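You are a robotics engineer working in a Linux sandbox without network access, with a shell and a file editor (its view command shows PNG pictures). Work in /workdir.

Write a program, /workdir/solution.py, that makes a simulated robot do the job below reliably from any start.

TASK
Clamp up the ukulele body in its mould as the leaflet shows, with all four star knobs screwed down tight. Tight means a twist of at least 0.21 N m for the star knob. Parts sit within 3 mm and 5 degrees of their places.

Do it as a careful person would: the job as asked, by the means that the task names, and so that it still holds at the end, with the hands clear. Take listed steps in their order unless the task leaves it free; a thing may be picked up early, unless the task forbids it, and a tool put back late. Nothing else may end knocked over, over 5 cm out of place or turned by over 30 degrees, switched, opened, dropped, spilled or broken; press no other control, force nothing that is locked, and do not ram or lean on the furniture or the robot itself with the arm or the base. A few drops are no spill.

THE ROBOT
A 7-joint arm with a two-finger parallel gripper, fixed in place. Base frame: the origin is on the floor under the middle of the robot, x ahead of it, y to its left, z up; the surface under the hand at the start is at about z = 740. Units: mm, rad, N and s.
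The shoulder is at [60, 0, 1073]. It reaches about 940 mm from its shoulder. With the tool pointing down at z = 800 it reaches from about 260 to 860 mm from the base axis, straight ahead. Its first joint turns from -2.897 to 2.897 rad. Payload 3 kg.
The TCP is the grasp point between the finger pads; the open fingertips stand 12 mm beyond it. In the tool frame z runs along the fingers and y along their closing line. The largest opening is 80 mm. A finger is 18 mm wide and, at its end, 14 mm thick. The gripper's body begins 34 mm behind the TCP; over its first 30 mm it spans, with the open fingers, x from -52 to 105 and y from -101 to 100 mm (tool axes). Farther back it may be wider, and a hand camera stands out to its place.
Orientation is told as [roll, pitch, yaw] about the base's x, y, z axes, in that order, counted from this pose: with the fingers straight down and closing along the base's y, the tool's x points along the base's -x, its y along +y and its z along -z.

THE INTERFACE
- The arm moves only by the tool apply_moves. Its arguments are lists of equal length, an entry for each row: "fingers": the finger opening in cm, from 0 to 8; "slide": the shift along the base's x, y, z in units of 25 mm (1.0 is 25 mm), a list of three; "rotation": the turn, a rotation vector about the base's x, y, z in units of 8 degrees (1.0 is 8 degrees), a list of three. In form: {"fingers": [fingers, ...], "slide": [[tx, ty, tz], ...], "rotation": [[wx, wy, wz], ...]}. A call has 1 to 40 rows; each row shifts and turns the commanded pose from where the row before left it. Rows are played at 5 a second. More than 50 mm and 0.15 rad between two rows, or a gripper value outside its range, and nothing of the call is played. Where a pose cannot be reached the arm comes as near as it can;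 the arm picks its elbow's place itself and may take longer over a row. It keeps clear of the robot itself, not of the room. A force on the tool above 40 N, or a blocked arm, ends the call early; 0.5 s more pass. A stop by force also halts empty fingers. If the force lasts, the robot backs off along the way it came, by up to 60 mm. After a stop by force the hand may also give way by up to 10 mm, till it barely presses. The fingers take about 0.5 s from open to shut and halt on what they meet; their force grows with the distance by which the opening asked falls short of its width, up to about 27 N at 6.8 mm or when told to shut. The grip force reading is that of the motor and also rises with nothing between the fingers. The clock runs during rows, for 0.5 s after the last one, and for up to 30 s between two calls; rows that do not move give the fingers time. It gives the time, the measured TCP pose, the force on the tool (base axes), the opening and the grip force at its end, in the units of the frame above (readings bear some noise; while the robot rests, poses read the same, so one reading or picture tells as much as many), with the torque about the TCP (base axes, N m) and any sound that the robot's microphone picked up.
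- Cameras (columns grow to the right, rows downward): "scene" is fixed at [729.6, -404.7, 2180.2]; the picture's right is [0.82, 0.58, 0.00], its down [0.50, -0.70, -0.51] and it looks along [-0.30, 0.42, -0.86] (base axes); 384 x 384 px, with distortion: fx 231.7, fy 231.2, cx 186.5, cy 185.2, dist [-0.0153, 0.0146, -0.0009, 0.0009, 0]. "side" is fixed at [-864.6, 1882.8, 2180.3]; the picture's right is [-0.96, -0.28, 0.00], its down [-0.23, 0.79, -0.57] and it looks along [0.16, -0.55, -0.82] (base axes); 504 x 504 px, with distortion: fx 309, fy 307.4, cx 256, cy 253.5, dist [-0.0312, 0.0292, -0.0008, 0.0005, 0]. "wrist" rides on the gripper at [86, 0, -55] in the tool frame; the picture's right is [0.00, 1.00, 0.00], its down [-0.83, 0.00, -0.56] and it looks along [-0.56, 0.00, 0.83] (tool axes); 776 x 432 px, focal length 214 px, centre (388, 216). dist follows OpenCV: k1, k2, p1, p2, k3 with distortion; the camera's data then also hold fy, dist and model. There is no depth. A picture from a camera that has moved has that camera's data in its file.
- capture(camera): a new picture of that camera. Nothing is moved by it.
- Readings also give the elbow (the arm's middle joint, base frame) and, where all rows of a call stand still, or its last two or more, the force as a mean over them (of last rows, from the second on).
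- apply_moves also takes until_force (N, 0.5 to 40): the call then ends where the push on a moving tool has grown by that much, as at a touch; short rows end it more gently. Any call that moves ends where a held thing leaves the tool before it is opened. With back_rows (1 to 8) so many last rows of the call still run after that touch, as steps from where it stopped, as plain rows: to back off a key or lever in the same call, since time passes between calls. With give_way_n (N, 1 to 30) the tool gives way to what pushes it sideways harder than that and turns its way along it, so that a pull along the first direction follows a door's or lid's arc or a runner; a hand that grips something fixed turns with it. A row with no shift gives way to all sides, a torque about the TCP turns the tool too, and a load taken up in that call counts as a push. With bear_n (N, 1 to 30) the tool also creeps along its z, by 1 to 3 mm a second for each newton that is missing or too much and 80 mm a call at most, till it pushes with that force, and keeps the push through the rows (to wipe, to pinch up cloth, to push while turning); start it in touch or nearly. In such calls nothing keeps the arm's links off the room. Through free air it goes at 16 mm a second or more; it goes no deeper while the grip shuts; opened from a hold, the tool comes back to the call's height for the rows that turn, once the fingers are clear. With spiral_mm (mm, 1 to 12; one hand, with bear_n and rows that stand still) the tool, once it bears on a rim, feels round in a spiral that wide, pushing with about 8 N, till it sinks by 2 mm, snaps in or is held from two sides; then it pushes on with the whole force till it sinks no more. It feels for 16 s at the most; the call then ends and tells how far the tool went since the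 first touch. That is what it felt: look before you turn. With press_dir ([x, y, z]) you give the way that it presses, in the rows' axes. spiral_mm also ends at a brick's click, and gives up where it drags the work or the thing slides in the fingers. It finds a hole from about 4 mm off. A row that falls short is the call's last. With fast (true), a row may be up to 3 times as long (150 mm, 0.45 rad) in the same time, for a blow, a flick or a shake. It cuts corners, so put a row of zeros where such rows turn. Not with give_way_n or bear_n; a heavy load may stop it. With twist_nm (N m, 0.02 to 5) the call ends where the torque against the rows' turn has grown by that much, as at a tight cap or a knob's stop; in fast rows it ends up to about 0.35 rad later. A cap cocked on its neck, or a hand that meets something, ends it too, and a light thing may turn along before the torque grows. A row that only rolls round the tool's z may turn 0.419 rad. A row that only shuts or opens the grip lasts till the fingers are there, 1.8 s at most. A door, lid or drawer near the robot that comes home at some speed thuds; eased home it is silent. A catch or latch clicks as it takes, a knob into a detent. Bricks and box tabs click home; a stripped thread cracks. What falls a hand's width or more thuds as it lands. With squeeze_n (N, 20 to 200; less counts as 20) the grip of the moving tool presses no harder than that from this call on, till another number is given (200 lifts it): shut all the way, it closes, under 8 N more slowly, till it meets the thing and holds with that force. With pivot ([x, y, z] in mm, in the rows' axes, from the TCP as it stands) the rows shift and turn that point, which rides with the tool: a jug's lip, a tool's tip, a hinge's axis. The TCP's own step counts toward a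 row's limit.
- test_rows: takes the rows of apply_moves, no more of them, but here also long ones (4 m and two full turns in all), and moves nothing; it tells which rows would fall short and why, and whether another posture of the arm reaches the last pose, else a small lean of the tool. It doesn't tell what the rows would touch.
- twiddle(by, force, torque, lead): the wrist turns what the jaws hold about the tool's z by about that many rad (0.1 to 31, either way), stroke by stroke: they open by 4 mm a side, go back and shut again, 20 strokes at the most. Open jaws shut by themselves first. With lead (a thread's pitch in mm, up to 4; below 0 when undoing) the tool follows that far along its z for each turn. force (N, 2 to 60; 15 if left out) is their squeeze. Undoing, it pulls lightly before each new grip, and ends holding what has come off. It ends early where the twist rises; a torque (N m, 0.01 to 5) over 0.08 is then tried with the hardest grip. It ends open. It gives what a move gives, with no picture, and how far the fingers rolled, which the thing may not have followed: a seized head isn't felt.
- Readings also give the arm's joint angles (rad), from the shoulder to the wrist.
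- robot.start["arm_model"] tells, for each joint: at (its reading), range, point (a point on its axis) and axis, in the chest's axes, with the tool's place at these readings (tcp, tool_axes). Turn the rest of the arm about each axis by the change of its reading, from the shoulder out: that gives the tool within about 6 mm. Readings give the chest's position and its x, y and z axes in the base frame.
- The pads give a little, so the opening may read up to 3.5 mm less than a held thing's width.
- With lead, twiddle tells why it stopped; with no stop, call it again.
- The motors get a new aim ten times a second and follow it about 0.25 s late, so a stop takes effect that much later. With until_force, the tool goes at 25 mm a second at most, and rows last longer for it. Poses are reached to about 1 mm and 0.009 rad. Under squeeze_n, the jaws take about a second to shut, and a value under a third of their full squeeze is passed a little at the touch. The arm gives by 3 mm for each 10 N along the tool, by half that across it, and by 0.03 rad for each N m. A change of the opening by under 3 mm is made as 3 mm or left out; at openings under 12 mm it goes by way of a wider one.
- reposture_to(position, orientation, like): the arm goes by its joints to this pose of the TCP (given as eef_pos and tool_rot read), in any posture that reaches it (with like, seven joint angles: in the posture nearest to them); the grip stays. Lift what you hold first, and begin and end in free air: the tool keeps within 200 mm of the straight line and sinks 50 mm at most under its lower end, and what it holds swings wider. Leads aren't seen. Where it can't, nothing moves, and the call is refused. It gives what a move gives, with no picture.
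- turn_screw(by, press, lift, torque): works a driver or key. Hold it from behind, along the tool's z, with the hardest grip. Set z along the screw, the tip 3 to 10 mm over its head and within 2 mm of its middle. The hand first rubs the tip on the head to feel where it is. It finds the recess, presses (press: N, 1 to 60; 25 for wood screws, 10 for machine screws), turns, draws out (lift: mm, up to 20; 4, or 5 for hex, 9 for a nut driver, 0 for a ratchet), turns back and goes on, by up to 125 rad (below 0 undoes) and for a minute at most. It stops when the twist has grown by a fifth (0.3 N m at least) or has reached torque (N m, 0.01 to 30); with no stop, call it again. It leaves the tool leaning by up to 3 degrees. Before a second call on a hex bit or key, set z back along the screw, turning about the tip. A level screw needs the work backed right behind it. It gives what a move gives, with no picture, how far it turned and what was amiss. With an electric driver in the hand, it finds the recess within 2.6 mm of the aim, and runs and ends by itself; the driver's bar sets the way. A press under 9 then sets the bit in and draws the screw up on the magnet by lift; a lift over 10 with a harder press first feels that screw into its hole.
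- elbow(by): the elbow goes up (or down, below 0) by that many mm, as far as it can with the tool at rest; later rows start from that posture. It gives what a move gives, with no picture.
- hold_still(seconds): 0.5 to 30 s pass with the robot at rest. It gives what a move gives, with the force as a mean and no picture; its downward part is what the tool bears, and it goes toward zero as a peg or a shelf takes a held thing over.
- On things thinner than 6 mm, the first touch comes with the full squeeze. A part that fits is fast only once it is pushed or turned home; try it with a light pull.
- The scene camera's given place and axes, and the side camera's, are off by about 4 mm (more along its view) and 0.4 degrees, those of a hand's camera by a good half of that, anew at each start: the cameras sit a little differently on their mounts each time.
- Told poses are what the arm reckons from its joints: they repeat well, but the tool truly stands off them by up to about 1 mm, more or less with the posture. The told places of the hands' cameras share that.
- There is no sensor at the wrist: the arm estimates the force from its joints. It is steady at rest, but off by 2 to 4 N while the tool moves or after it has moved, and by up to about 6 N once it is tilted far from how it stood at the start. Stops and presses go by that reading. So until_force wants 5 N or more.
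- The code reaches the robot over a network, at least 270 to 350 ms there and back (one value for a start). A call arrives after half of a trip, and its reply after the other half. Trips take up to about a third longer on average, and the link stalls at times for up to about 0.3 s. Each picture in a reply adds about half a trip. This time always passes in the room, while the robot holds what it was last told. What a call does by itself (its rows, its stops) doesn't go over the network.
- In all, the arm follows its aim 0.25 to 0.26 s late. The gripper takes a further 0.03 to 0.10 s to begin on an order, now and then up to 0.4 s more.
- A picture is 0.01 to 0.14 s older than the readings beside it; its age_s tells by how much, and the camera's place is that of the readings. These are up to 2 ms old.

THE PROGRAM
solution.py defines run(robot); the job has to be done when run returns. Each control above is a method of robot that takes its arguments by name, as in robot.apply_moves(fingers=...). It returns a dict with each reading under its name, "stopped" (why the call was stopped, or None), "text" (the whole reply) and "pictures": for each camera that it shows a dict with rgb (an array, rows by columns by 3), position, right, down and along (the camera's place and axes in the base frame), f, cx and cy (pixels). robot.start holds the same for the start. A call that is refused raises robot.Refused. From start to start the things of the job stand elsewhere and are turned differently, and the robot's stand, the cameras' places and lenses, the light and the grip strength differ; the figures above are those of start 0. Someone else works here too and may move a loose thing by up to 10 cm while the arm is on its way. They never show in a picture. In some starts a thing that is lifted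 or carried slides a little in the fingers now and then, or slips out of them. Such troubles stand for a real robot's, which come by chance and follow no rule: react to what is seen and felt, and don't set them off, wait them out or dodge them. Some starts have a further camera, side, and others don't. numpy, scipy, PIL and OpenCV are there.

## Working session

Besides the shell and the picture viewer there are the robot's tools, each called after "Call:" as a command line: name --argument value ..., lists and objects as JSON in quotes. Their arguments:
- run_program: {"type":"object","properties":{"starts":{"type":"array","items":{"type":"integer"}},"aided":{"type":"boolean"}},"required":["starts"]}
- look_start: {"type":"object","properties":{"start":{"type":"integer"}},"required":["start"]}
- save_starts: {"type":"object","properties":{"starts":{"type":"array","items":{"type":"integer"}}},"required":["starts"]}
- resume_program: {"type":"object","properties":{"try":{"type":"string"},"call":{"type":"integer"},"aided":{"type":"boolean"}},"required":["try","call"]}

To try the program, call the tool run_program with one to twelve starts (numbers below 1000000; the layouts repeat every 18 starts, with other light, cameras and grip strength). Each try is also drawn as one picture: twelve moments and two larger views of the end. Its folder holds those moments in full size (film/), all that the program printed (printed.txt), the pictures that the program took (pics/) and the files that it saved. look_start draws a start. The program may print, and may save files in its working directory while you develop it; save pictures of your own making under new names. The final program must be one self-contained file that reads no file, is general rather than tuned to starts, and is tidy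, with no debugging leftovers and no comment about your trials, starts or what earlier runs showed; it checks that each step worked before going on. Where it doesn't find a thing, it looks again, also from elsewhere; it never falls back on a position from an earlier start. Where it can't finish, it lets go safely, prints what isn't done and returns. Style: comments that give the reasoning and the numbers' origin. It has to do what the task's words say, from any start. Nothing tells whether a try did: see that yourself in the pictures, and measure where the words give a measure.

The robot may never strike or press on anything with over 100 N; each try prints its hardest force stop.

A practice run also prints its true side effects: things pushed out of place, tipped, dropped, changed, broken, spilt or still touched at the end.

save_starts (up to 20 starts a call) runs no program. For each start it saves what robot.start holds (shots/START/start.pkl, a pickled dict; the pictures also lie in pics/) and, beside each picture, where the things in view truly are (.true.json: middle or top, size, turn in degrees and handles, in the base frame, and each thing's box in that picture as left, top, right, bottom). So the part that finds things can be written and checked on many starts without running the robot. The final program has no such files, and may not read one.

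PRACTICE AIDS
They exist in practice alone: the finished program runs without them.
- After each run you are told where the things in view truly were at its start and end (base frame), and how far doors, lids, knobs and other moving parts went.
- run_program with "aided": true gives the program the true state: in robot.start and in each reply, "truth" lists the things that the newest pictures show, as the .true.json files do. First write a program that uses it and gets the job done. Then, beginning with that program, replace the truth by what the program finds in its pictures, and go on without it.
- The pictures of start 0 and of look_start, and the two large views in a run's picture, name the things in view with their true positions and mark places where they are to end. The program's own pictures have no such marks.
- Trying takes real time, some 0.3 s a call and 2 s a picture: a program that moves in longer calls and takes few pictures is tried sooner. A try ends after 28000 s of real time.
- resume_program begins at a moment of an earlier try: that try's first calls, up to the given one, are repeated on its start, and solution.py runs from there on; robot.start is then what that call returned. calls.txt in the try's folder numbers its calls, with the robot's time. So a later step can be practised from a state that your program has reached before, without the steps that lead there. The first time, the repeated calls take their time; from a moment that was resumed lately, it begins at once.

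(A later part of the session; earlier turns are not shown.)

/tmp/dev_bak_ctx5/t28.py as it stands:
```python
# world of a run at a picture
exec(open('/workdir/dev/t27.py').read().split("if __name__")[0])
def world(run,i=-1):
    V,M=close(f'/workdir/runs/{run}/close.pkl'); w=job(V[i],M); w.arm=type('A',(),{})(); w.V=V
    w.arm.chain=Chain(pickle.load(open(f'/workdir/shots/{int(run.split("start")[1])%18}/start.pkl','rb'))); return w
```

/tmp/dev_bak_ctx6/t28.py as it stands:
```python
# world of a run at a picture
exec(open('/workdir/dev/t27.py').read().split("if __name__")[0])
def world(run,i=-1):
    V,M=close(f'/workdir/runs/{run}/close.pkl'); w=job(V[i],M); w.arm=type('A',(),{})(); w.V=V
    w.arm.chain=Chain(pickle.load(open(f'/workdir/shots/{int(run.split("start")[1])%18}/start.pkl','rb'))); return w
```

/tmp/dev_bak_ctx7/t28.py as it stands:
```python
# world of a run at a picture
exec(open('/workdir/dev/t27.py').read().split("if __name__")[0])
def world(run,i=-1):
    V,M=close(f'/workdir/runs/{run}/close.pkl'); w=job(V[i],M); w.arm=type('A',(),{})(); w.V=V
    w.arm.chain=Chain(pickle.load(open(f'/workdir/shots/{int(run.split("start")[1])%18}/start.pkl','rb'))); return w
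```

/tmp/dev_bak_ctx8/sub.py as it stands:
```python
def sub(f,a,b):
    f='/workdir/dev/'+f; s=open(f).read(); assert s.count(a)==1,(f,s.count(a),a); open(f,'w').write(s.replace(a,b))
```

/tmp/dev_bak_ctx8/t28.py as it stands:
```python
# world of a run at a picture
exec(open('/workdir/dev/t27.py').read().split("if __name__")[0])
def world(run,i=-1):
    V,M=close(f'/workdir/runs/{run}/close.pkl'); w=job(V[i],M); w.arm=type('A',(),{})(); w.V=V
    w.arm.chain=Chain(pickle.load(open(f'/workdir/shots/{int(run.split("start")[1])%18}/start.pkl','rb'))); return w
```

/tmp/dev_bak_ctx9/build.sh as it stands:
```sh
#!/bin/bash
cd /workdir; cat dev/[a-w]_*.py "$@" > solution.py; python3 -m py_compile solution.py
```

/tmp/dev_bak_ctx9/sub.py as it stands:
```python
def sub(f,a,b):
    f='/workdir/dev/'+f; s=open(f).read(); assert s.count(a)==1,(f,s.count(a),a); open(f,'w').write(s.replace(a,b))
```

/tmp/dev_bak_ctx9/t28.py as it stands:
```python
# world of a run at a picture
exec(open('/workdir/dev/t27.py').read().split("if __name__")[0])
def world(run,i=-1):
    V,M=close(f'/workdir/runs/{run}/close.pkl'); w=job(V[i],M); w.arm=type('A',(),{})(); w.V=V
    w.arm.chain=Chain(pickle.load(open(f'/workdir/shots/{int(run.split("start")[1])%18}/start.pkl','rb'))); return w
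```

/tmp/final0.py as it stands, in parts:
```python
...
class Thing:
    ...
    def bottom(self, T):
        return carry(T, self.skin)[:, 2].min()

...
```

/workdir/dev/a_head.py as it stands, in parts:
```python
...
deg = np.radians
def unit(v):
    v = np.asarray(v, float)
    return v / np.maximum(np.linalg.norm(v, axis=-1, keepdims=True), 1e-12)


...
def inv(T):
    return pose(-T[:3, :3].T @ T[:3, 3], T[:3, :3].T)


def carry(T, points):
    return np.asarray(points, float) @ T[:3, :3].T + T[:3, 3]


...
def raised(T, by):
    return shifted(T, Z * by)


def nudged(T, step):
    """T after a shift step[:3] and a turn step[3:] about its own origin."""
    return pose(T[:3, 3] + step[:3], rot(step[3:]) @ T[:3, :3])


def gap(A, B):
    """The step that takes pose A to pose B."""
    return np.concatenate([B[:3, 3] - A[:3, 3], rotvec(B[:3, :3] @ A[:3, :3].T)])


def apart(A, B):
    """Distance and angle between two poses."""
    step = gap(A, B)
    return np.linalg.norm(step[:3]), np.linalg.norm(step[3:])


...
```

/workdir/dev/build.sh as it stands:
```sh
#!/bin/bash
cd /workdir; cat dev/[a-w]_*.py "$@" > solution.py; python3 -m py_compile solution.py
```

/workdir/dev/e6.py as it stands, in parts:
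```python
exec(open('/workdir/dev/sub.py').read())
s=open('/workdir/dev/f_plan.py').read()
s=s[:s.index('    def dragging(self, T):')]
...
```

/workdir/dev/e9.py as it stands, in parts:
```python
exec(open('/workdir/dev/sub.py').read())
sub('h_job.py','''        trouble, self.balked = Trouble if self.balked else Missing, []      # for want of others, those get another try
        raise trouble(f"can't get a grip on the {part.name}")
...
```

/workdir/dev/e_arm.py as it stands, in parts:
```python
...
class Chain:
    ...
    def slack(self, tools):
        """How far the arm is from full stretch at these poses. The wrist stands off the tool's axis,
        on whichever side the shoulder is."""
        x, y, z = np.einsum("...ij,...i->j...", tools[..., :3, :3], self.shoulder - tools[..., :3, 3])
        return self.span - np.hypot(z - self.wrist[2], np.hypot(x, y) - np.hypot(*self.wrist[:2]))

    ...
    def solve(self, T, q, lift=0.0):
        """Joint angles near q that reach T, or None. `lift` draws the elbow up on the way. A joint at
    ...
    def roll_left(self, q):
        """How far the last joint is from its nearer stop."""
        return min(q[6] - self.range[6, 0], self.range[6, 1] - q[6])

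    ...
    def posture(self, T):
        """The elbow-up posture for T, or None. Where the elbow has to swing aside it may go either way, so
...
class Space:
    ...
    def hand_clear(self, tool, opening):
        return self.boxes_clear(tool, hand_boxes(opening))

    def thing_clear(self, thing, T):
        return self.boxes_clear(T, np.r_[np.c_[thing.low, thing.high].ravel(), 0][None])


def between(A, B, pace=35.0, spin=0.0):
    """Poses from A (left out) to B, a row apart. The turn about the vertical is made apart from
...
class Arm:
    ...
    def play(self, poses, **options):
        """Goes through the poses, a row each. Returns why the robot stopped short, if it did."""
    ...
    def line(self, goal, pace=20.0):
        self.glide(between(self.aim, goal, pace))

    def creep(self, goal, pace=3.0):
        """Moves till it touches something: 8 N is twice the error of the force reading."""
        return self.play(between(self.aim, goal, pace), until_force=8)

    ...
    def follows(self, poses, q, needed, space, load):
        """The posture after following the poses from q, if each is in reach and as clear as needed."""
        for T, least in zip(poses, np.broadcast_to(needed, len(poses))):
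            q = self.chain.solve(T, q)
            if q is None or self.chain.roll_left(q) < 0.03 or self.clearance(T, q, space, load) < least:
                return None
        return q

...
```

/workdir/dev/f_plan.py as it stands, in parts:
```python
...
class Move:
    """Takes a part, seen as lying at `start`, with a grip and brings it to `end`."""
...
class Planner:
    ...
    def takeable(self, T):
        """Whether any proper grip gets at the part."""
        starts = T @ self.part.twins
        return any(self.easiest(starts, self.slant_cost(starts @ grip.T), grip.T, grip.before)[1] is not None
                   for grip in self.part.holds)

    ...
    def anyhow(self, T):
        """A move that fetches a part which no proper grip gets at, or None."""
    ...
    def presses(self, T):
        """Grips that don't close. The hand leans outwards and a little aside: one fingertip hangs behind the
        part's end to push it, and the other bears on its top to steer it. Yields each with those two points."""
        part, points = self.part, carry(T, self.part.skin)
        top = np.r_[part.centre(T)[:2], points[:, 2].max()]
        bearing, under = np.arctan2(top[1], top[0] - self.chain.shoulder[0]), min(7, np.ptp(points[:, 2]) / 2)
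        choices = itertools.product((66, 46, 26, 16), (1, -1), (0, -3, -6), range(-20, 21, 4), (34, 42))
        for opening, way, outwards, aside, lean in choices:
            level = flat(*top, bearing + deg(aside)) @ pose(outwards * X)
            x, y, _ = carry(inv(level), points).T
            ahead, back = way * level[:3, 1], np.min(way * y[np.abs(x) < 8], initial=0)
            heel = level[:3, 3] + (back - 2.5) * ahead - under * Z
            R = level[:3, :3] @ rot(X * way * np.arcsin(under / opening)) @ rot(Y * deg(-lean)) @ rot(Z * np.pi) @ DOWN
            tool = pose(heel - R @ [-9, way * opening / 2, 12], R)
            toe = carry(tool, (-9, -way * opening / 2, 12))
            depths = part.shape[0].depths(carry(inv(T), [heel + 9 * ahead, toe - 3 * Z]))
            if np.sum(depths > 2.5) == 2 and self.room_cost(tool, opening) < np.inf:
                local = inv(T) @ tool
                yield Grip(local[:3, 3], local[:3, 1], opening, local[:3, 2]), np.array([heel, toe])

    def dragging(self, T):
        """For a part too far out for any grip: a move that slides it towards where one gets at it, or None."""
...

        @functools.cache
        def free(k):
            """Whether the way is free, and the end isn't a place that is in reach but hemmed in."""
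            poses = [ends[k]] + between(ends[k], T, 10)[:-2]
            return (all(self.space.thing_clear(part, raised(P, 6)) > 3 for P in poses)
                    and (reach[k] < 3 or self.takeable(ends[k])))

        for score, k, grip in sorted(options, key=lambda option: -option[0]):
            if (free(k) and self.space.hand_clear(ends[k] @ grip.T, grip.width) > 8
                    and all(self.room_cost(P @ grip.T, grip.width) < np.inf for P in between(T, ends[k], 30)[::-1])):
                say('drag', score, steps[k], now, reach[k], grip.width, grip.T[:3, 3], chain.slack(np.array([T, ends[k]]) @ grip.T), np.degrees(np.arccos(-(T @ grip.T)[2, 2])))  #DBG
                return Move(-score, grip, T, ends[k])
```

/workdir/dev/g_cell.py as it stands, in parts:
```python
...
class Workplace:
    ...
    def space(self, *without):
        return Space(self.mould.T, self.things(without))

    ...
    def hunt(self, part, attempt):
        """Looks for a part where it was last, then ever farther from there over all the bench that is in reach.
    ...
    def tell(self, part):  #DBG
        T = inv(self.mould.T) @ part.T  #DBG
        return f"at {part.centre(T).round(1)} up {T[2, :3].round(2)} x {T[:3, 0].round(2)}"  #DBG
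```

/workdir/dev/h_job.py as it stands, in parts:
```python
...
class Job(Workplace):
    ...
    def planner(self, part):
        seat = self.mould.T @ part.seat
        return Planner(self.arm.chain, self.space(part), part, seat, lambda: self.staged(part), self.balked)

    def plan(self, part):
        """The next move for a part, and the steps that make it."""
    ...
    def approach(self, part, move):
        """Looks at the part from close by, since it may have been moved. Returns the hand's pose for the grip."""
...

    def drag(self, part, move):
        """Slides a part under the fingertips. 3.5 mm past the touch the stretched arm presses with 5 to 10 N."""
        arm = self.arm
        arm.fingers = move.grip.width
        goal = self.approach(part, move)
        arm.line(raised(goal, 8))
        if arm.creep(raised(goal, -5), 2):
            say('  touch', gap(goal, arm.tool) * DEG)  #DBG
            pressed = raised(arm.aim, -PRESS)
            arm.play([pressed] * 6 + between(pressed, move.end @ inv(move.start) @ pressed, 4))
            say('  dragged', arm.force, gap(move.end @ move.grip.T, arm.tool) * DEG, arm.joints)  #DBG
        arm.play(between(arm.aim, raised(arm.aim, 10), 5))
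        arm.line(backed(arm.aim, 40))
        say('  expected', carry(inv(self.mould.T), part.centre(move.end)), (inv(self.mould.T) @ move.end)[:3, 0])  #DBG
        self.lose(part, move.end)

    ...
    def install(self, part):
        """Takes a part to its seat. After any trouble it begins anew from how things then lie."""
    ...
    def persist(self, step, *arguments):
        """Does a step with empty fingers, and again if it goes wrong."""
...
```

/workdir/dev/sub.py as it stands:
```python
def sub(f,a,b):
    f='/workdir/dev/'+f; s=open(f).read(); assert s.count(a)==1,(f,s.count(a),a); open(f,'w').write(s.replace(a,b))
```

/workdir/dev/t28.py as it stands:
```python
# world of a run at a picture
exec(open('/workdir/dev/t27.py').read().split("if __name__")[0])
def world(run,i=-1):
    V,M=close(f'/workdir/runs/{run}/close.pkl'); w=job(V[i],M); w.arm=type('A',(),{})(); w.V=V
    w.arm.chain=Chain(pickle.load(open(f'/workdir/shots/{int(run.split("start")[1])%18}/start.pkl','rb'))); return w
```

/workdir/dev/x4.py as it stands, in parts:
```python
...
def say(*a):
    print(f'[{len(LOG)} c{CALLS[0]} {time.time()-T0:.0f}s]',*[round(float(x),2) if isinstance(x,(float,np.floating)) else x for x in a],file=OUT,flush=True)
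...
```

```bash
cd /workdir && cat > dev/t59.py <<'P'
exec(open('/workdir/dev/t28.py').read().split("if __name__")[0])
w=world('036_start67',38)
for k,p in enumerate(w.parts): p.done=k<4
p=w.parts[4]; w.balked=[]; w.load=None
print(w.tell(p))
pl=w.planner(p); t=time.time()
for g,tips in pl.presses(p.T):
    print(g.width, carry(inv(p.T),tips).ravel(), round(float(w.arm.chain.slack(p.T@g.T)),1), round(float(np.degrees(np.arccos(-(p.T@g.T)[2,2])))))
print(time.time()-t)
for k in range(3):
    m=w.planner(p).dragging(p.T); print(time.time()-t)
    if m is None: break
    p.T=m.end; print(w.tell(p), w.planner(p).takeable(p.T))
    a=w.planner(p).anyhow(p.T); print('anyhow',a and a.cost)
P
python3 dev/t59.py 2>&1 | tail -60
```

```text
Traceback (most recent call last):
  File "/workdir/dev/t59.py", line 1, in <module>
    exec(open('/workdir/dev/t28.py').read().split("if __name__")[0])
    ~~~~^^^^^^^^^^^^^^^^^^^^^^^^^^^^^^^^^^^^^^^^^^^^^^^^^^^^^^^^^^^^
  File "<string>", line 2
    exec(open('/workdir/dev/t27.py').read().split("
                                                  ^
SyntaxError: unterminated string literal (detected at line 2)
```

```bash
cd /workdir && sed -i '1s/.*/exec(open("\/workdir\/dev\/t28.py").read())/' dev/t59.py && python3 dev/t59.py 2>&1 | tail -60
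```

```text
at [ 266.4 -319.8  749.3] up [0. 1. 0.] x [0.27 0.96 0.  ]
66 [-50.62   2.3  -10.77  13.57   9.3    2.89] 1.0 34
66 [-50.62   2.3  -10.77  13.57   9.3    2.89] 9.7 42
66 [-51.     2.3   -7.18  13.98   9.3    1.97] 8.3 42
66 [-50.34   2.3   -3.53  15.13   9.3    1.06] 6.7 42
66 [-50.58   2.3  -10.15  14.4    9.3   -1.  ] 2.2 34
66 [-50.58   2.3  -10.15  14.4    9.3   -1.  ] 11.2 42
66 [-50.69   2.3   -6.57  14.78   9.3   -1.97] 0.2 34
66 [-50.69   2.3   -6.57  14.78   9.3   -1.97] 9.5 42
66 [-50.48   2.3   -9.56  14.99   9.3   -4.96] 3.1 34
66 [-50.48   2.3   -9.56  14.99   9.3   -4.96] 12.4 42
66 [-50.3    2.3   -6.01  15.33   9.3   -6.  ] 0.8 34
66 [ 50.3    2.3    0.01 -15.33   9.3   -0.  ] 8.2 42
66 [ 50.34   2.3   -3.51 -15.13   9.3    1.05] 0.8 34
66 [ 50.34   2.3   -3.51 -15.13   9.3    1.05] 9.6 42
66 [ 51.     2.3   -7.15 -13.99   9.3    1.96] 2.3 34
66 [ 50.55   2.3    0.54 -14.92   9.3   -4.05] 0.2 34
66 [ 50.3    2.3   -2.99 -15.33   9.3   -3.  ] 2.1 34
66 [ 50.3    2.3   -2.99 -15.33   9.3   -3.  ] 11.1 42
66 [ 50.69   2.3   -6.54 -14.78   9.3   -1.98] 3.8 34
66 [ 50.69   2.3   -6.54 -14.78   9.3   -1.98] 12.5 42
66 [ 50.59   2.3  -10.12 -14.4    9.3   -1.01] 5.2 34
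66 [ 50.74   2.3    1.09 -14.25   9.3   -8.07] 0.8 34
66 [ 50.76   2.3   -2.45 -14.71   9.3   -7.05] 3.1 34
66 [ 50.3    2.3   -5.99 -15.33   9.3   -6.  ] 5.0 34
66 [ 50.3    2.3   -5.99 -15.33   9.3   -6.  ] 14.0 42
66 [ 50.48   2.3   -9.53 -14.99   9.3   -4.97] 6.6 34
66 [ 50.48   2.3   -9.53 -14.99   9.3   -4.97] 15.4 42
46 [-50.62   2.3  -10.77  -6.15   9.3   -1.31] 2.3 35
46 [-50.62   2.3  -10.77  -6.15   9.3   -1.31] 11.0 43
46 [-50.58   2.3  -10.15  -5.56   9.3   -3.81] 2.4 35
46 [-50.48   2.3   -9.56  -5.12   9.3   -6.37] 2.3 35
46 [50.34  2.3  -3.51  4.99  9.3  -0.35] 2.2 35
46 [51.    2.3  -7.15  5.98  9.3  -0.84] 4.7 35
46 [51.    2.3  -7.15  5.98  9.3  -0.84] 13.0 43
46 [50.3   2.3  -2.99  4.84  9.3  -3.  ] 2.4 35
46 [50.69  2.3  -6.54  5.33  9.3  -3.38] 5.1 35
46 [ 50.59   2.3  -10.12   5.56   9.3   -3.81] 7.6 35
46 [ 50.59   2.3  -10.12   5.56   9.3   -3.81] 15.9 43
46 [50.76  2.3  -2.45  5.41  9.3  -5.64] 2.3 35
46 [50.3   2.3  -5.99  4.84  9.3  -6.  ] 5.3 35
46 [50.48  2.3  -9.53  5.12  9.3  -6.37] 8.0 35
26 [50.34  2.3  -3.51 25.36  9.3  -1.77] 3.3 37
26 [51.    2.3  -7.15 26.21  9.3  -3.68] 7.4 37
26 [ 50.62   2.3  -10.75  26.13   9.3   -5.55] 11.0 37
26 [50.3   2.3  -2.99 25.26  9.3  -2.99] 1.9 37
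26 [50.69  2.3  -6.54 25.71  9.3  -4.8 ] 6.2 37
26 [ 50.59   2.3  -10.12  25.79   9.3   -6.65] 10.2 37
26 [50.76  2.3  -2.45 25.78  9.3  -4.2 ] 0.1 37
26 [50.3   2.3  -5.99 25.26  9.3  -5.99] 4.8 37
26 [50.48  2.3  -9.53 25.5   9.3  -7.79] 9.1 37
1.1261229515075684
drag 111.74660286146015 [30.   70.   -0.52] -83.80389649651931 -30.86360571856585 46 [-30.13  20.61  -7.38] [2.27 8.82] 34.976984763067136
9.157487392425537
at [ 296.4 -249.8  749.3] up [ 0.  1. -0.] x [0.72 0.7  0.  ] False
anyhow 11.308786944382376
15.358834505081177
```

```bash
cd /workdir && cat > dev/t60.py <<'P'
exec(open("/workdir/dev/t28.py").read())
w=world('036_start67',38)
for k,p in enumerate(w.parts): p.done=k<4
p=w.parts[4]; w.balked=[]; w.load=None
pl=w.planner(p); T=p.T; ch=w.arm.chain
for g,tips in pl.presses(p.T):
    if carry(inv(p.T),tips)[0,0]>0 or g.width<40: continue
    print(g.width, carry(inv(p.T),tips).ravel(), round(float(ch.slack(T@g.T)),1), ch.posture(T@g.T))
    for st in ((0,70,30),(-10,70,30),(0,90,30),(0,70,20),(0,100,25)):
        E=nudged(T,np.r_[st[0],st[1],0,0,0,deg(st[2])]); ways=carry(E@inv(T),tips)-tips
        print('    ',st,round(float(ch.slack(E@g.T)),1),np.min(unit(ways)@unit(tips[1]-tips[0])).round(2),ch.posture(E@g.T),round(float(pl.space.hand_clear(E@g.T,g.width)),1),round(float(pl.space.thing_clear(p,raised(E,6))),1))
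P
python3 dev/t60.py 2>&1 | tail -70
```

```text
     (-10, 70, 30) 17.8 0.82 None 10.1 1.4
     (0, 90, 30) 15.0 0.9 None 10.1 6.0
     (0, 70, 20) 17.9 0.91 None 10.1 6.0
     (0, 100, 25) 22.6 0.91 None 10.1 6.0
66 [-50.58   2.3  -10.15  14.4    9.3   -1.  ] 2.2 [-0.42  1.49  0.12  0.62 -0.04  0.44 -3.11]
     (0, 70, 30) 3.6 0.86 None 10.1 6.0
     (-10, 70, 30) 12.8 0.78 None 10.1 1.4
     (0, 90, 30) 9.9 0.87 None 10.1 6.0
     (0, 70, 20) 12.9 0.88 None 10.1 6.0
     (0, 100, 25) 17.5 0.88 None 10.1 6.0
66 [-50.58   2.3  -10.15  14.4    9.3   -1.  ] 11.2 [-0.45  1.43  0.15  0.82 -0.15  0.16 -3.04]
     (0, 70, 30) 14.9 0.86 None 10.1 6.0
     (-10, 70, 30) 24.0 0.78 None 10.1 1.4
     (0, 90, 30) 21.1 0.87 None 10.1 6.0
     (0, 70, 20) 23.3 0.88 None 10.1 6.0
     (0, 100, 25) 28.2 0.88 None 10.1 6.0
66 [-50.69   2.3   -6.57  14.78   9.3   -1.97] 0.2 [-0.4   1.54  0.09  0.52  0.09  0.49 -3.26]
     (0, 70, 30) -0.6 0.89 None 10.1 6.0
     (-10, 70, 30) 8.6 0.82 None 10.1 1.4
     (0, 90, 30) 5.8 0.9 None 10.1 6.0
     (0, 70, 20) 9.6 0.91 None 10.1 6.0
     (0, 100, 25) 14.0 0.91 None 10.1 6.0
66 [-50.69   2.3   -6.57  14.78   9.3   -1.97] 9.5 [-0.44  1.44  0.15  0.79  0.07  0.19 -3.29]
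     (0, 70, 30) 10.9 0.89 None 10.1 6.0
     (-10, 70, 30) 20.0 0.82 None 10.1 1.4
     (0, 90, 30) 17.3 0.9 None 10.1 6.0
     (0, 70, 20) 20.5 0.91 None 10.1 6.0
     (0, 100, 25) 25.1 0.91 None 10.1 6.0
66 [-50.48   2.3   -9.56  14.99   9.3   -4.96] 3.1 [-0.42  1.47  0.11  0.65  0.07  0.43 -3.26]
     (0, 70, 30) 2.0 0.89 None 10.1 6.0
     (-10, 70, 30) 11.1 0.82 None 10.1 1.4
     (0, 90, 30) 8.4 0.9 None 10.1 6.0
     (0, 70, 20) 12.4 0.91 None 10.1 6.0
     (0, 100, 25) 16.7 0.91 None 10.1 6.0
66 [-50.48   2.3   -9.56  14.99   9.3   -4.96] 12.4 [-0.45  1.41  0.16  0.84  0.05  0.16 -3.29]
     (0, 70, 30) 13.4 0.89 None 10.1 6.0
     (-10, 70, 30) 22.5 0.82 None 10.1 1.4
     (0, 90, 30) 19.8 0.9 None 10.1 6.0
     (0, 70, 20) 23.2 0.91 None 10.1 6.0
     (0, 100, 25) 27.8 0.91 None 10.1 6.0
66 [-50.3    2.3   -6.01  15.33   9.3   -6.  ] 0.8 [-0.41  1.52  0.11  0.56  0.15  0.49 -3.38]
     (0, 70, 30) -2.5 0.92 None 10.1 6.0
     (-10, 70, 30) 6.6 0.85 None 10.1 1.4
     (0, 90, 30) 4.0 0.93 None 10.1 6.0
     (0, 70, 20) 8.8 0.93 None 10.1 6.0
     (0, 100, 25) 12.9 0.94 None 10.1 6.0
46 [-50.62   2.3  -10.77  -6.15   9.3   -1.31] 2.3 [-0.43  1.49  0.13  0.63 -0.03  0.42 -3.05]
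     (0, 70, 30) -1.0 0.89 None 9.5 6.0
     (-10, 70, 30) 8.1 0.82 None 9.5 1.4
     (0, 90, 30) 5.5 0.89 None 9.5 6.0
     (0, 70, 20) 10.0 0.89 None 9.5 6.0
     (0, 100, 25) 14.1 0.89 None 9.5 6.0
46 [-50.62   2.3  -10.77  -6.15   9.3   -1.31] 11.0 [-0.46  1.43  0.14  0.82 -0.13  0.16 -2.96]
     (0, 70, 30) 10.7 0.89 None 9.5 6.0
     (-10, 70, 30) 19.7 0.82 None 9.5 1.4
     (0, 90, 30) 17.0 0.89 None 9.5 6.0
     (0, 70, 20) 20.5 0.89 None 9.5 6.0
     (0, 100, 25) 25.0 0.89 None 9.5 6.0
46 [-50.58   2.3  -10.15  -5.56   9.3   -3.81] 2.4 [-0.45  1.48  0.15  0.63  0.02  0.43 -3.18]
     (0, 70, 30) -3.4 0.92 None 9.5 6.0
     (-10, 70, 30) 5.7 0.86 None 9.5 1.4
     (0, 90, 30) 3.2 0.92 None 9.5 6.0
     (0, 70, 20) 8.7 0.91 None 9.5 6.0
     (0, 100, 25) 12.5 0.91 None 9.5 6.0
46 [-50.48   2.3   -9.56  -5.12   9.3   -6.37] 2.3 [-0.44  1.48  0.14  0.63  0.13  0.46 -3.32]
     (0, 70, 30) -6.3 0.94 None 9.5 6.0
     (-10, 70, 30) 2.8 0.89 None 9.5 1.4
     (0, 90, 30) 0.5 0.94 None 9.5 6.0
     (0, 70, 20) 7.1 0.94 None 9.5 6.0
     (0, 100, 25) 10.5 0.94 None 9.5 6.0
```

```bash
cd /workdir && cat > dev/t60.py <<'P'
exec(open("/workdir/dev/t28.py").read())
w=world('036_start67',38)
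for k,p in enumerate(w.parts): p.done=k<4
p=w.parts[4]; w.balked=[]; w.load=None
pl=w.planner(p); T=p.T; ch=w.arm.chain
grips = (p.twins[:, None] @ np.array([grip.T for grip in p.holds])).reshape(-1, 4, 4); tools=T@grips
grips=grips[(np.abs(tools[:, 2, 1]) < 0.1) & (tools[:, 2, 2] < -0.79)& (tools[:, 2, 3] > p.bottom(T) + 14)]
P_=[(g,t) for g,t in pl.presses(p.T) if carry(inv(p.T),t)[0,0]<0]
for st in ((0,70,10),(0,70,15),(0,70,20),(0,70,25),(0,100,10),(0,100,15),(0,100,20),(0,100,25),(-10,100,15),(30,70,-30),(20,70,-40),(10,40,-40),(30,100,-40)):
    E=nudged(T,np.r_[st[0],st[1],0,0,0,deg(st[2])]); a=pl.anyhow(E)
    print(st,'reach',ch.slack(E@grips).max().round(1),'clear',round(float(pl.space.thing_clear(p,raised(E,6))),1),'takeable',pl.takeable(E),'anyhow',a and (round(a.cost,1),a.grip.T[:3,3]),[(g.width,round(float(ch.slack(E@g.T))),round(float(pl.space.hand_clear(E@g.T,g.width))),round(float(ch.posture(E@g.T)[6]),2)) for g,t in P_ if ch.posture(E@g.T) is not None][:4])
P
python3 dev/t60.py 2>&1 | tail -70
```

```text
(0, 70, 10) reach -54.9 clear 6.0 takeable False anyhow (np.float64(13.7), array([35.38, 15.77, -2.9 ])) [(66, 19, 10, -3.18), (66, 28, 9, -3.2), (66, 26, 10, -3.36), (66, 20, 10, -3.31)]
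(0, 70, 15) reach -44.9 clear 6.0 takeable False anyhow None [(66, 16, 10, -3.34)]
(0, 70, 20) reach -31.3 clear 6.0 takeable False anyhow (np.float64(13.3), array([-30.29,  14.77,  -2.49])) []
(0, 70, 25) reach -18.3 clear 6.0 takeable False anyhow (np.float64(11.5), array([-21.97,  15.37,  -3.24])) []
(0, 100, 10) reach -51.1 clear 6.0 takeable False anyhow (np.float64(13.1), array([35.31, 15.76, -2.93])) [(66, 27, 10, -3.07), (66, 36, 9, -2.98), (66, 34, 10, -3.28), (66, 28, 10, -3.25)]
(0, 100, 15) reach -41.8 clear 6.0 takeable False anyhow None [(66, 25, 10, -3.28), (66, 34, 10, -3.32), (46, 24, 9, -3.36)]
(0, 100, 20) reach -29.3 clear 6.0 takeable False anyhow (np.float64(12.6), array([-34.13,  15.49,  -3.  ])) []
(0, 100, 25) reach -16.0 clear 6.0 takeable False anyhow (np.float64(10.5), array([-7.87, 14.5 , -2.35])) []
(-10, 100, 15) reach -32.0 clear 6.0 takeable False anyhow None [(66, 34, 7, -3.29), (66, 43, 6, -3.33), (46, 33, 6, -3.37)]
(30, 70, -30) reach -30.9 clear 4.9 takeable False anyhow (np.float64(11.3), array([-38.16,  15.35,  -3.22])) [(66, 1, -4, -1.83), (66, 3, -1, -1.87), (66, 4, 2, -1.96), (66, 5, 1, -1.84)]
(20, 70, -40) reach 0.1 clear 6.0 takeable False anyhow (np.float64(8.7), array([-14.74,  15.31,  -2.9 ])) [(66, 2, -3, -1.62), (66, 5, -3, -1.64), (66, 8, -3, -1.69), (66, 1, -3, -1.87)]
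(10, 40, -40) reach -2.8 clear -6.7 takeable False anyhow (np.float64(9.3), array([-24.21,  15.85,  -1.36])) [(66, 5, -3, -1.61), (66, 8, -3, -1.65), (66, 10, -3, -1.71), (66, 3, -3, -1.88)]
(30, 100, -40) reach 1.9 clear 0.0 takeable True anyhow (np.float64(8.8), array([-31.35,  11.76,  -1.1 ])) [(66, 1, -5, -1.66), (66, 4, -5, -1.69), (66, 3, -5, -1.63), (66, 6, -5, -1.67)]
```

```bash
cd /workdir && python3 - <<'P'
exec(open('dev/sub.py').read())
s=open('dev/f_plan.py').read()
a=s.index('        for score, k, grip in sorted(options, key=lambda option: -option[0]):\n            if (free(k)')
new='''        def follows(k, grip):
            """Whether the arm can follow from the posture that it begins in."""
            q = chain.posture(T @ grip.T)
            for P in between(T, ends[k], 20):
                q = chain.solve(P @ grip.T, q)
                if q is None or chain.roll_left(q) < 0.1 or self.space.hand_clear(P @ grip.T, grip.width) < 3:
                    return False
            return True

        for score, k, grip in sorted(options, key=lambda option: -option[0]):
            if free(k) and self.space.hand_clear(ends[k] @ grip.T, grip.width) > 7 and follows(k, grip):
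                say('drag', score, steps[k], now, reach[k], grip.width, grip.T[:3, 3], chain.slack(np.array([T, ends[k]]) @ grip.T), np.degrees(np.arccos(-(T @ grip.T)[2, 2])))  #DBG
                return Move(-score, grip, T, ends[k])


'''
open('dev/f_plan.py','w').write(s[:a]+new)
P
python3 dev/t59.py 2>&1 | tail -9
```

```text
26 [50.76  2.3  -2.45 25.78  9.3  -4.2 ] 0.1 37
26 [50.3   2.3  -5.99 25.26  9.3  -5.99] 4.8 37
26 [50.48  2.3  -9.53 25.5   9.3  -7.79] 9.1 37
1.079456090927124
drag 140.76705635465353 [  0.   100.     0.52] -83.80389649651931 -3.363780650523722 66 [-19.79  20.66  -5.58] [ 9.75 24.65] 42.35767602428306
6.900758504867554
at [ 266.4 -219.8  749.3] up [0. 1. 0.] x [-0.25  0.97  0.  ] False
anyhow 8.792839691842154
12.01015591621399
```

```bash
cd /workdir && python3 - <<'P'
exec(open('dev/sub.py').read())
s=open('dev/h_job.py').read()
a=s.index('    def drag(self, part, move):'); b=s.index('        arm.play(between(arm.aim, raised(arm.aim, 10), 5))')
new='''    def drag(self, part, move):
        """Slides a part along with the fingertips. Sent 3.5 mm into its top, the stretched arm presses with 5 N."""
        arm = self.arm
        arm.fingers = move.grip.width
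        pressed = raised(self.approach(part, move), -3.5)
        arm.line(raised(pressed, 14))
        arm.creep(pressed, 2)
        say('  touch', gap(pressed, arm.tool) * DEG)  #DBG
        if apart(pressed, arm.tool)[0] < 7:      # else the wrong fingertip has come down on it
            arm.play([pressed] * 3 + between(pressed, move.end @ inv(move.start) @ pressed, 4), until_force=20)
            say('  dragged', arm.force, gap(move.end @ move.grip.T, arm.tool) * DEG, arm.joints)  #DBG
'''
open('dev/h_job.py','w').write(s[:a]+new+s[b:])
sub('h_job.py','arm.play(between(arm.aim, raised(arm.aim, 10), 5))','arm.play(between(arm.aim, raised(arm.aim, 15), 5))')
sub('f_plan.py','(back - 2.5) * ahead','(back - 3) * ahead')
P
cat > dev/x12.py <<'P'


def main(w):
    w.install(w.parts[4]); print('done')
P
dev/build.sh dev/x4.py dev/xs.py dev/x12.py
```

```text
(no output)
```

Call:
resume_program --try "036_start67" --call 149

```text
start 67: the program ran to its end; ended at 682 s after 120 calls; force stops 0; side effects: none; picture: runs/040_start67/film.png
truly, at the start (base frame, mm): bent side middle [627.0, -322.0, 778.0], turned 180.0 degrees; bent side middle [627.0, -208.0, 778.0], turned 180.0 degrees; neck block middle [785.0, -226.0, 778.0], turned -68.0 degrees; tail block middle [850.0, -128.0, 778.0], turned 120.0 degrees; waist spreader middle [894.0, -300.0, 749.0], turned -99.0 degrees; medium brace middle [775.0, -408.0, 766.0], turned -90.0 degrees; long brace middle [595.0, -408.0, 766.0], turned -90.0 degrees; soundboard middle [660.0, 288.0, 768.0], turned 0.0 degrees; clamp bar middle [785.0, 20.0, 787.0], turned 0.0 degrees; clamp bar middle [837.0, 20.0, 787.0], turned 0.0 degrees; thick washer middle [570.0, 402.0, 764.0],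 turned -90.0 degrees; thick washer middle [640.0, 402.0, 764.0], turned -90.0 degrees; thick washer middle [710.0, 402.0, 764.0], turned -90.0 degrees; thick washer middle [780.0, 402.0, 764.0], turned -90.0 degrees; star knob middle [489.0, 501.0, 749.0], turned -85.0 degrees; star knob middle [474.0, 478.0, 755.0], turned -112.0 degrees
truly, at the end (base frame, mm): bent side middle [671.0, 20.0, 787.0], turned -90.0 degrees; bent side middle [586.0, 20.0, 787.0], turned -90.0 degrees; neck block middle [628.0, -80.0, 787.0], turned -90.0 degrees; tail block middle [628.0, 124.0, 787.0], turned -91.0 degrees; waist spreader middle [628.0, -6.0, 774.0], turned 90.0 degrees; medium brace middle [775.0, -408.0, 766.0], turned -90.0 degrees; short brace middle [775.0, -325.0, 766.0], turned 0.0 degrees; long brace middle [595.0, -408.0, 766.0], turned -90.0 degrees; soundboard middle [660.0, 288.0, 768.0], turned 0.0 degrees; clamp bar middle [785.0, 20.0, 787.0], turned 0.0 degrees; clamp bar middle [837.0, 20.0, 787.0], turned 0.0 degrees; thick washer middle [780.0, 402.0, 764.0], turned -90.0 degrees; star knob middle [489.0, 501.0, 749.0], turned -85.0 degrees; star knob middle [474.0, 478.0, 755.0], turned -112.0 degrees; star knob middle [552.0, 496.0, 749.0], turned -177.0 degrees; star knob middle [780.0, 498.0, 753.0], turned -11.0 degrees
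truly, parts that move: care kit box right lid wing turns from 90 (shut) to 0 (open) degrees: 0 at the start, 0 to 0 on the way, 0 at the end
done
```

```bash
cd /workdir && grep -v "review\|guesses\| hop\|hunt" runs/040_start67/log.txt | cut -c1-250 | head -60
```

```text
[0 c149 6s] drag 140.83 [  0.   100.     0.52] -83.77 -3.32 66 [-20.28  20.66  -5.69] [ 9.88 24.56] 42.36
[0 c149 6s] plan waist spreader stops dragging cost -140.83 grip [-20.28  20.66  -5.69] [-0.97 -0.11 -0.21] tilt [42.36 42.36]
[1 c152 9s]   refit waist spreader [-1.24  0.11 -0.64  0.12 -0.44  0.23] 0.98
[1 c154 10s]   touch [ 0.77 -0.5   3.5   0.18 -0.24 -0.03]
[1 c155 13s]   dragged [ 0.  -2.8  5.6] [-1.81 -2.89 -0.76  0.65 -0.73 -0.11] [-0.71  1.5   0.78  0.96 -0.65  0.26 -3.39]
[1 c157 14s]   expected [ 266.4  -219.85  749.3 ] [-0.25  0.97  0.  ]
[4 c166 25s] found waist spreader 0.95 at [ 264.6 -224.7  749.3] up [0. 1. 0.] x [-0.01  1.    0.  ]
[4 c166 34s] drag 84.37 [10.   70.    0.17] -37.95 -19.67 66 [-20.75  20.7   -3.02] [23.25 23.6 ] 34.48
[4 c166 34s] plan waist spreader stops dragging cost -84.37 grip [-20.75  20.7   -3.02] [-0.98 -0.11 -0.18] tilt [34.48 34.48]
[5 c171 39s]   refit waist spreader [-0.85  0.36 -0.5   0.1  -0.03 -0.12] 0.97
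[5 c173 40s]   touch [ 0.23 -0.06  3.74  0.13 -0.23  0.11]
[5 c174 41s]   dragged [-1.9 -3.9  5.2] [ 0.17 -0.75 -0.6   0.36 -0.34 -0.03] [-0.4   1.33  0.36  0.98 -0.09  0.32 -3.44]
[5 c176 42s]   expected [ 274.58 -154.69  749.3 ] [-0.18  0.98  0.  ]
[8 c185 54s] found waist spreader 0.96 at [ 273.6 -157.2  749.3] up [0. 1. 0.] x [-0.08  1.    0.  ]
[8 c185 58s] plan waist spreader stops anyhow cost 13.13 grip [-35.78  15.47  -3.01] [-0.42 -0.29 -0.86] tilt [22. 22.]
[9 c190 62s]   refit waist spreader [-0.89  0.73 -0.82  0.16  0.02  0.05] 0.97
[9 c193 64s]   gripped 24.1 [6.3 1.7 0.8] [ 1.77  0.67  2.96  0.07 -0.2  -0.87]
[10 c201 71s]    STOP apply_moves stopped in row 8: the force on the tool changed by as much as was asked; the commanded pose now lies on the row's line, as far along as the tool got [550.8, -224.5, 782.0] [2.2, 0.5, 1.5]
[10 c201 71s]   set down stopped in row 8:  [2.2 0.5 1.5] [ 0.05  0.03  4.23 -0.43  0.12 -0.27]
[11 c205 73s]   refit waist spreader [ 0.82  0.4  -0.13  0.2   0.14  3.36] 0.17
[14 c214 85s] found waist spreader 0.96 at [ -69.2 -276.8  762. ] up [0. 1. 0.] x [-0.43  0.9   0.  ]
[14 c214 87s] plan waist spreader stops 2 cost 11.02 grip [ 2.12 11.42  0.  ] [-0. -0. -1.] tilt [45. 45.]
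[15 c217 90s]   refit waist spreader [ 0.39 -0.22  0.21  0.1   0.04  0.32] 0.76
[15 c220 92s]   gripped 23.4 [2.3 1.  1. ] [ 0.25  0.33 -0.53  0.02 -0.08  0.22]
[16 c226 99s]   held [-0.93  0.2   1.11] [0.04 0.66 0.57] 0.9 23.4
[16 c228 100s]   set down None [0.5 0.2 1.2] [-0.09 -0.34  0.27 -0.24 -0.08  0.07]
[17 c232 102s]   refit waist spreader [ 0.1  -1.64  0.9  -0.71  0.38 -3.7 ] 0.97
[17 c232 103s] plan waist spreader stops 1 cost 5.38 grip [ 2.12  0.   -8.12] [-0. -1. -0.] tilt [45. 45.]
[18 c235 105s]   refit waist spreader [-1.4  -0.25  0.91  0.04 -0.    2.38] 0.96
[18 c238 107s]   gripped 18.5 [ 2.1 -0.2  0.4] [ 0.02  0.22  0.07  0.12 -0.12  0.14]
[19 c242 113s]   held [ 0.41  0.13 -0.42] [-0.35  0.99  0.07] 0.93 18.5
[19 c244 114s]   set down None [ 1.1 -0.8  4.1] [ 0.19  0.09  0.87  0.25  0.19 -0.01]
[20 c248 116s]   refit waist spreader [ 0.14  0.52 -0.12 -0.08 -0.5   0.26] 0.95
[20 c248 116s] plan waist spreader stops 0 cost 1.75 grip [ 0.  0. 12.] [0. 1. 0.] tilt [0. 0.]
[21 c251 118s]   refit waist spreader [-0.17  0.02  0.02  0.01  0.01 -0.02] 0.98
[21 c254 120s]   gripped 18.2 [ 0.2 -0.2 -0.1] [ 0.19 -0.23  0.38  0.08 -0.33  0.26]
[22 c258 124s]   held [ 0.08  0.18 -0.06] [0.02 0.26 0.25] 0.95 18.2
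[22 c258 124s]   mould [0.16 0.12 0.02] [0.03 0.03 0.03] 0.88
[23 c264 128s]   held [ 0.95  0.01 -0.56] [ 0.03  0.23 -0.07] 0.94 18.2
[23 c264 128s]   enter 0 None [ 0.7 -0.7  0.1] heights -3.74 -3.24 [-0.99 -0.15 10.51 -0.08  0.29  0.19]
[23 c265 129s]   down None [ 0.2 -0.3  1. ] [-0.41  0.58  1.1   0.04 -0.12 -0.33]
[24 c269 131s]   refit waist spreader [-0.06  0.49 -0.01 -0.    0.02 -0.3 ] 0.97
[24 c269 131s]   refit waist spreader [ 0.12 -0.1  -0.86 -0.04  0.34 -0.05] 0.97
[24 c269 131s] == waist spreader 0.97 0.97 [-0.06  0.49 -0.01 -0.    0.02 -0.3 ] [-0.3   0.49  0.25  0.    0.23 -0.38]
```

```bash
cd /workdir && python3 - <<'P'
exec(open('dev/sub.py').read())
sub('h_job.py','between(pressed, move.end @ inv(move.start) @ pressed, 4), until_force=20)','between(pressed, move.end @ inv(move.start) @ pressed, 16))')
P
cat > dev/x12.py <<'P'


def main(w):
    p=w.parts[4]
    for k in range(3):
        if p.T is None: w.hunt(p,k)
        move,steps=w.plan(p)
        if steps[0]!=w.drag: break
        w.drag(p,move)
    if p.T is None: w.hunt(p,k)
    print('done')
P
dev/build.sh dev/x4.py dev/xs.py dev/x12.py
```

```text
(no output)
```

Call:
resume_program --try "036_start67" --call 149

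```text
start 67: the program ran to its end; ended at 443 s after 17 calls; force stops 0; side effects: none; picture: runs/041_start67/film.png
truly, at the start (base frame, mm): bent side middle [627.0, -322.0, 778.0], turned 180.0 degrees; bent side middle [627.0, -208.0, 778.0], turned 180.0 degrees; neck block middle [785.0, -226.0, 778.0], turned -68.0 degrees; tail block middle [850.0, -128.0, 778.0], turned 120.0 degrees; waist spreader middle [894.0, -300.0, 749.0], turned -99.0 degrees; medium brace middle [775.0, -408.0, 766.0], turned -90.0 degrees; long brace middle [595.0, -408.0, 766.0], turned -90.0 degrees; soundboard middle [660.0, 288.0, 768.0], turned 0.0 degrees; clamp bar middle [785.0, 20.0, 787.0], turned 0.0 degrees; clamp bar middle [837.0, 20.0, 787.0], turned 0.0 degrees; thick washer middle [570.0, 402.0, 764.0], turned -90.0 degrees; thick washer middle [640.0, 402.0, 764.0], turned -90.0 degrees; thick washer middle [710.0, 402.0, 764.0], turned -90.0 degrees; thick washer middle [780.0, 402.0, 764.0], turned -90.0 degrees; star knob middle [489.0, 501.0, 749.0], turned -85.0 degrees; star knob middle [474.0, 478.0, 755.0], turned -112.0 degrees
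truly, at the end (base frame, mm): bent side middle [671.0, 20.0, 787.0], turned -90.0 degrees; bent side middle [587.0, 20.0, 787.0], turned -90.0 degrees; neck block middle [628.0, -80.0, 787.0], turned -90.0 degrees; waist spreader middle [889.0, -203.0, 749.0], turned -59.0 degrees; medium brace middle [775.0, -408.0, 766.0], turned -90.0 degrees; short brace middle [775.0, -325.0, 766.0], turned 0.0 degrees; long brace middle [595.0, -408.0, 766.0], turned -90.0 degrees; soundboard middle [660.0, 288.0, 768.0], turned 0.0 degrees; clamp bar middle [785.0, 20.0, 787.0], turned 0.0 degrees; clamp bar middle [837.0, 20.0, 787.0], turned 0.0 degrees; star knob middle [489.0, 501.0, 749.0], turned -85.0 degrees; star knob middle [474.0, 478.0, 755.0], turned -112.0 degrees; star knob middle [552.0, 496.0, 749.0], turned -177.0 degrees; star knob middle [780.0, 498.0, 753.0], turned -11.0 degrees; mould leaflet middle [1026.0, 30.0, 873.0], turned -88.0 degrees; mould workboard middle [675.0, 20.0, 759.0], turned -90.0 degrees
done
```

```bash
cd /workdir && grep -v "review\|guesses\| hop\|hunt" runs/041_start67/log.txt | cut -c1-250 | head -60
```

```text
[0 c149 7s] drag 140.83 [  0.   100.     0.52] -83.77 -3.32 66 [-20.28  20.66  -5.69] [ 9.88 24.56] 42.36
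[0 c149 7s] plan waist spreader stops dragging cost -140.83 grip [-20.28  20.66  -5.69] [-0.97 -0.11 -0.21] tilt [42.36 42.36]
[1 c152 11s]   refit waist spreader [-1.18  0.03 -0.71  0.1  -0.5   0.27] 0.98
[1 c154 12s]   touch [ 0.92  0.29  3.68 -0.13 -0.65 -0.07]
[1 c155 13s]   dragged [ 0.4 -1.5  4.9] [-0.71 -2.29 -0.76  0.55 -1.01 -0.41] [-0.71  1.51  0.77  0.95 -0.65  0.26 -3.39]
[1 c157 14s]   expected [ 266.4  -219.85  749.3 ] [-0.25  0.97  0.  ]
[4 c166 28s] found waist spreader 0.94 at [ 261.5 -222.7  749.3] up [0. 1. 0.] x [0.13 0.99 0.  ]
[4 c166 30s] plan waist spreader stops anyhow cost 13.34 grip [36.72 13.96 -1.4 ] [ 0.45 -0.21 -0.87] tilt [32.56 32.56]
```

```bash
cd /workdir && python3 - <<'P'
exec(open('dev/sub.py').read())
sub('h_job.py','between(pressed, move.end @ inv(move.start) @ pressed, 16))','between(pressed, move.end @ inv(move.start) @ pressed, 4), until_force=20)')
P
cat > dev/x12.py <<'P'


def main(w):
    w.parts_all=w.parts
    w.persist(w.survey); w.persist(w.spot_leaflet); w.persist(w.take_stock)
    for p in w.parts[:5]: w.install(p)
    print('done')
P
dev/build.sh dev/x4.py dev/x12.py
```

```text
(no output)
```

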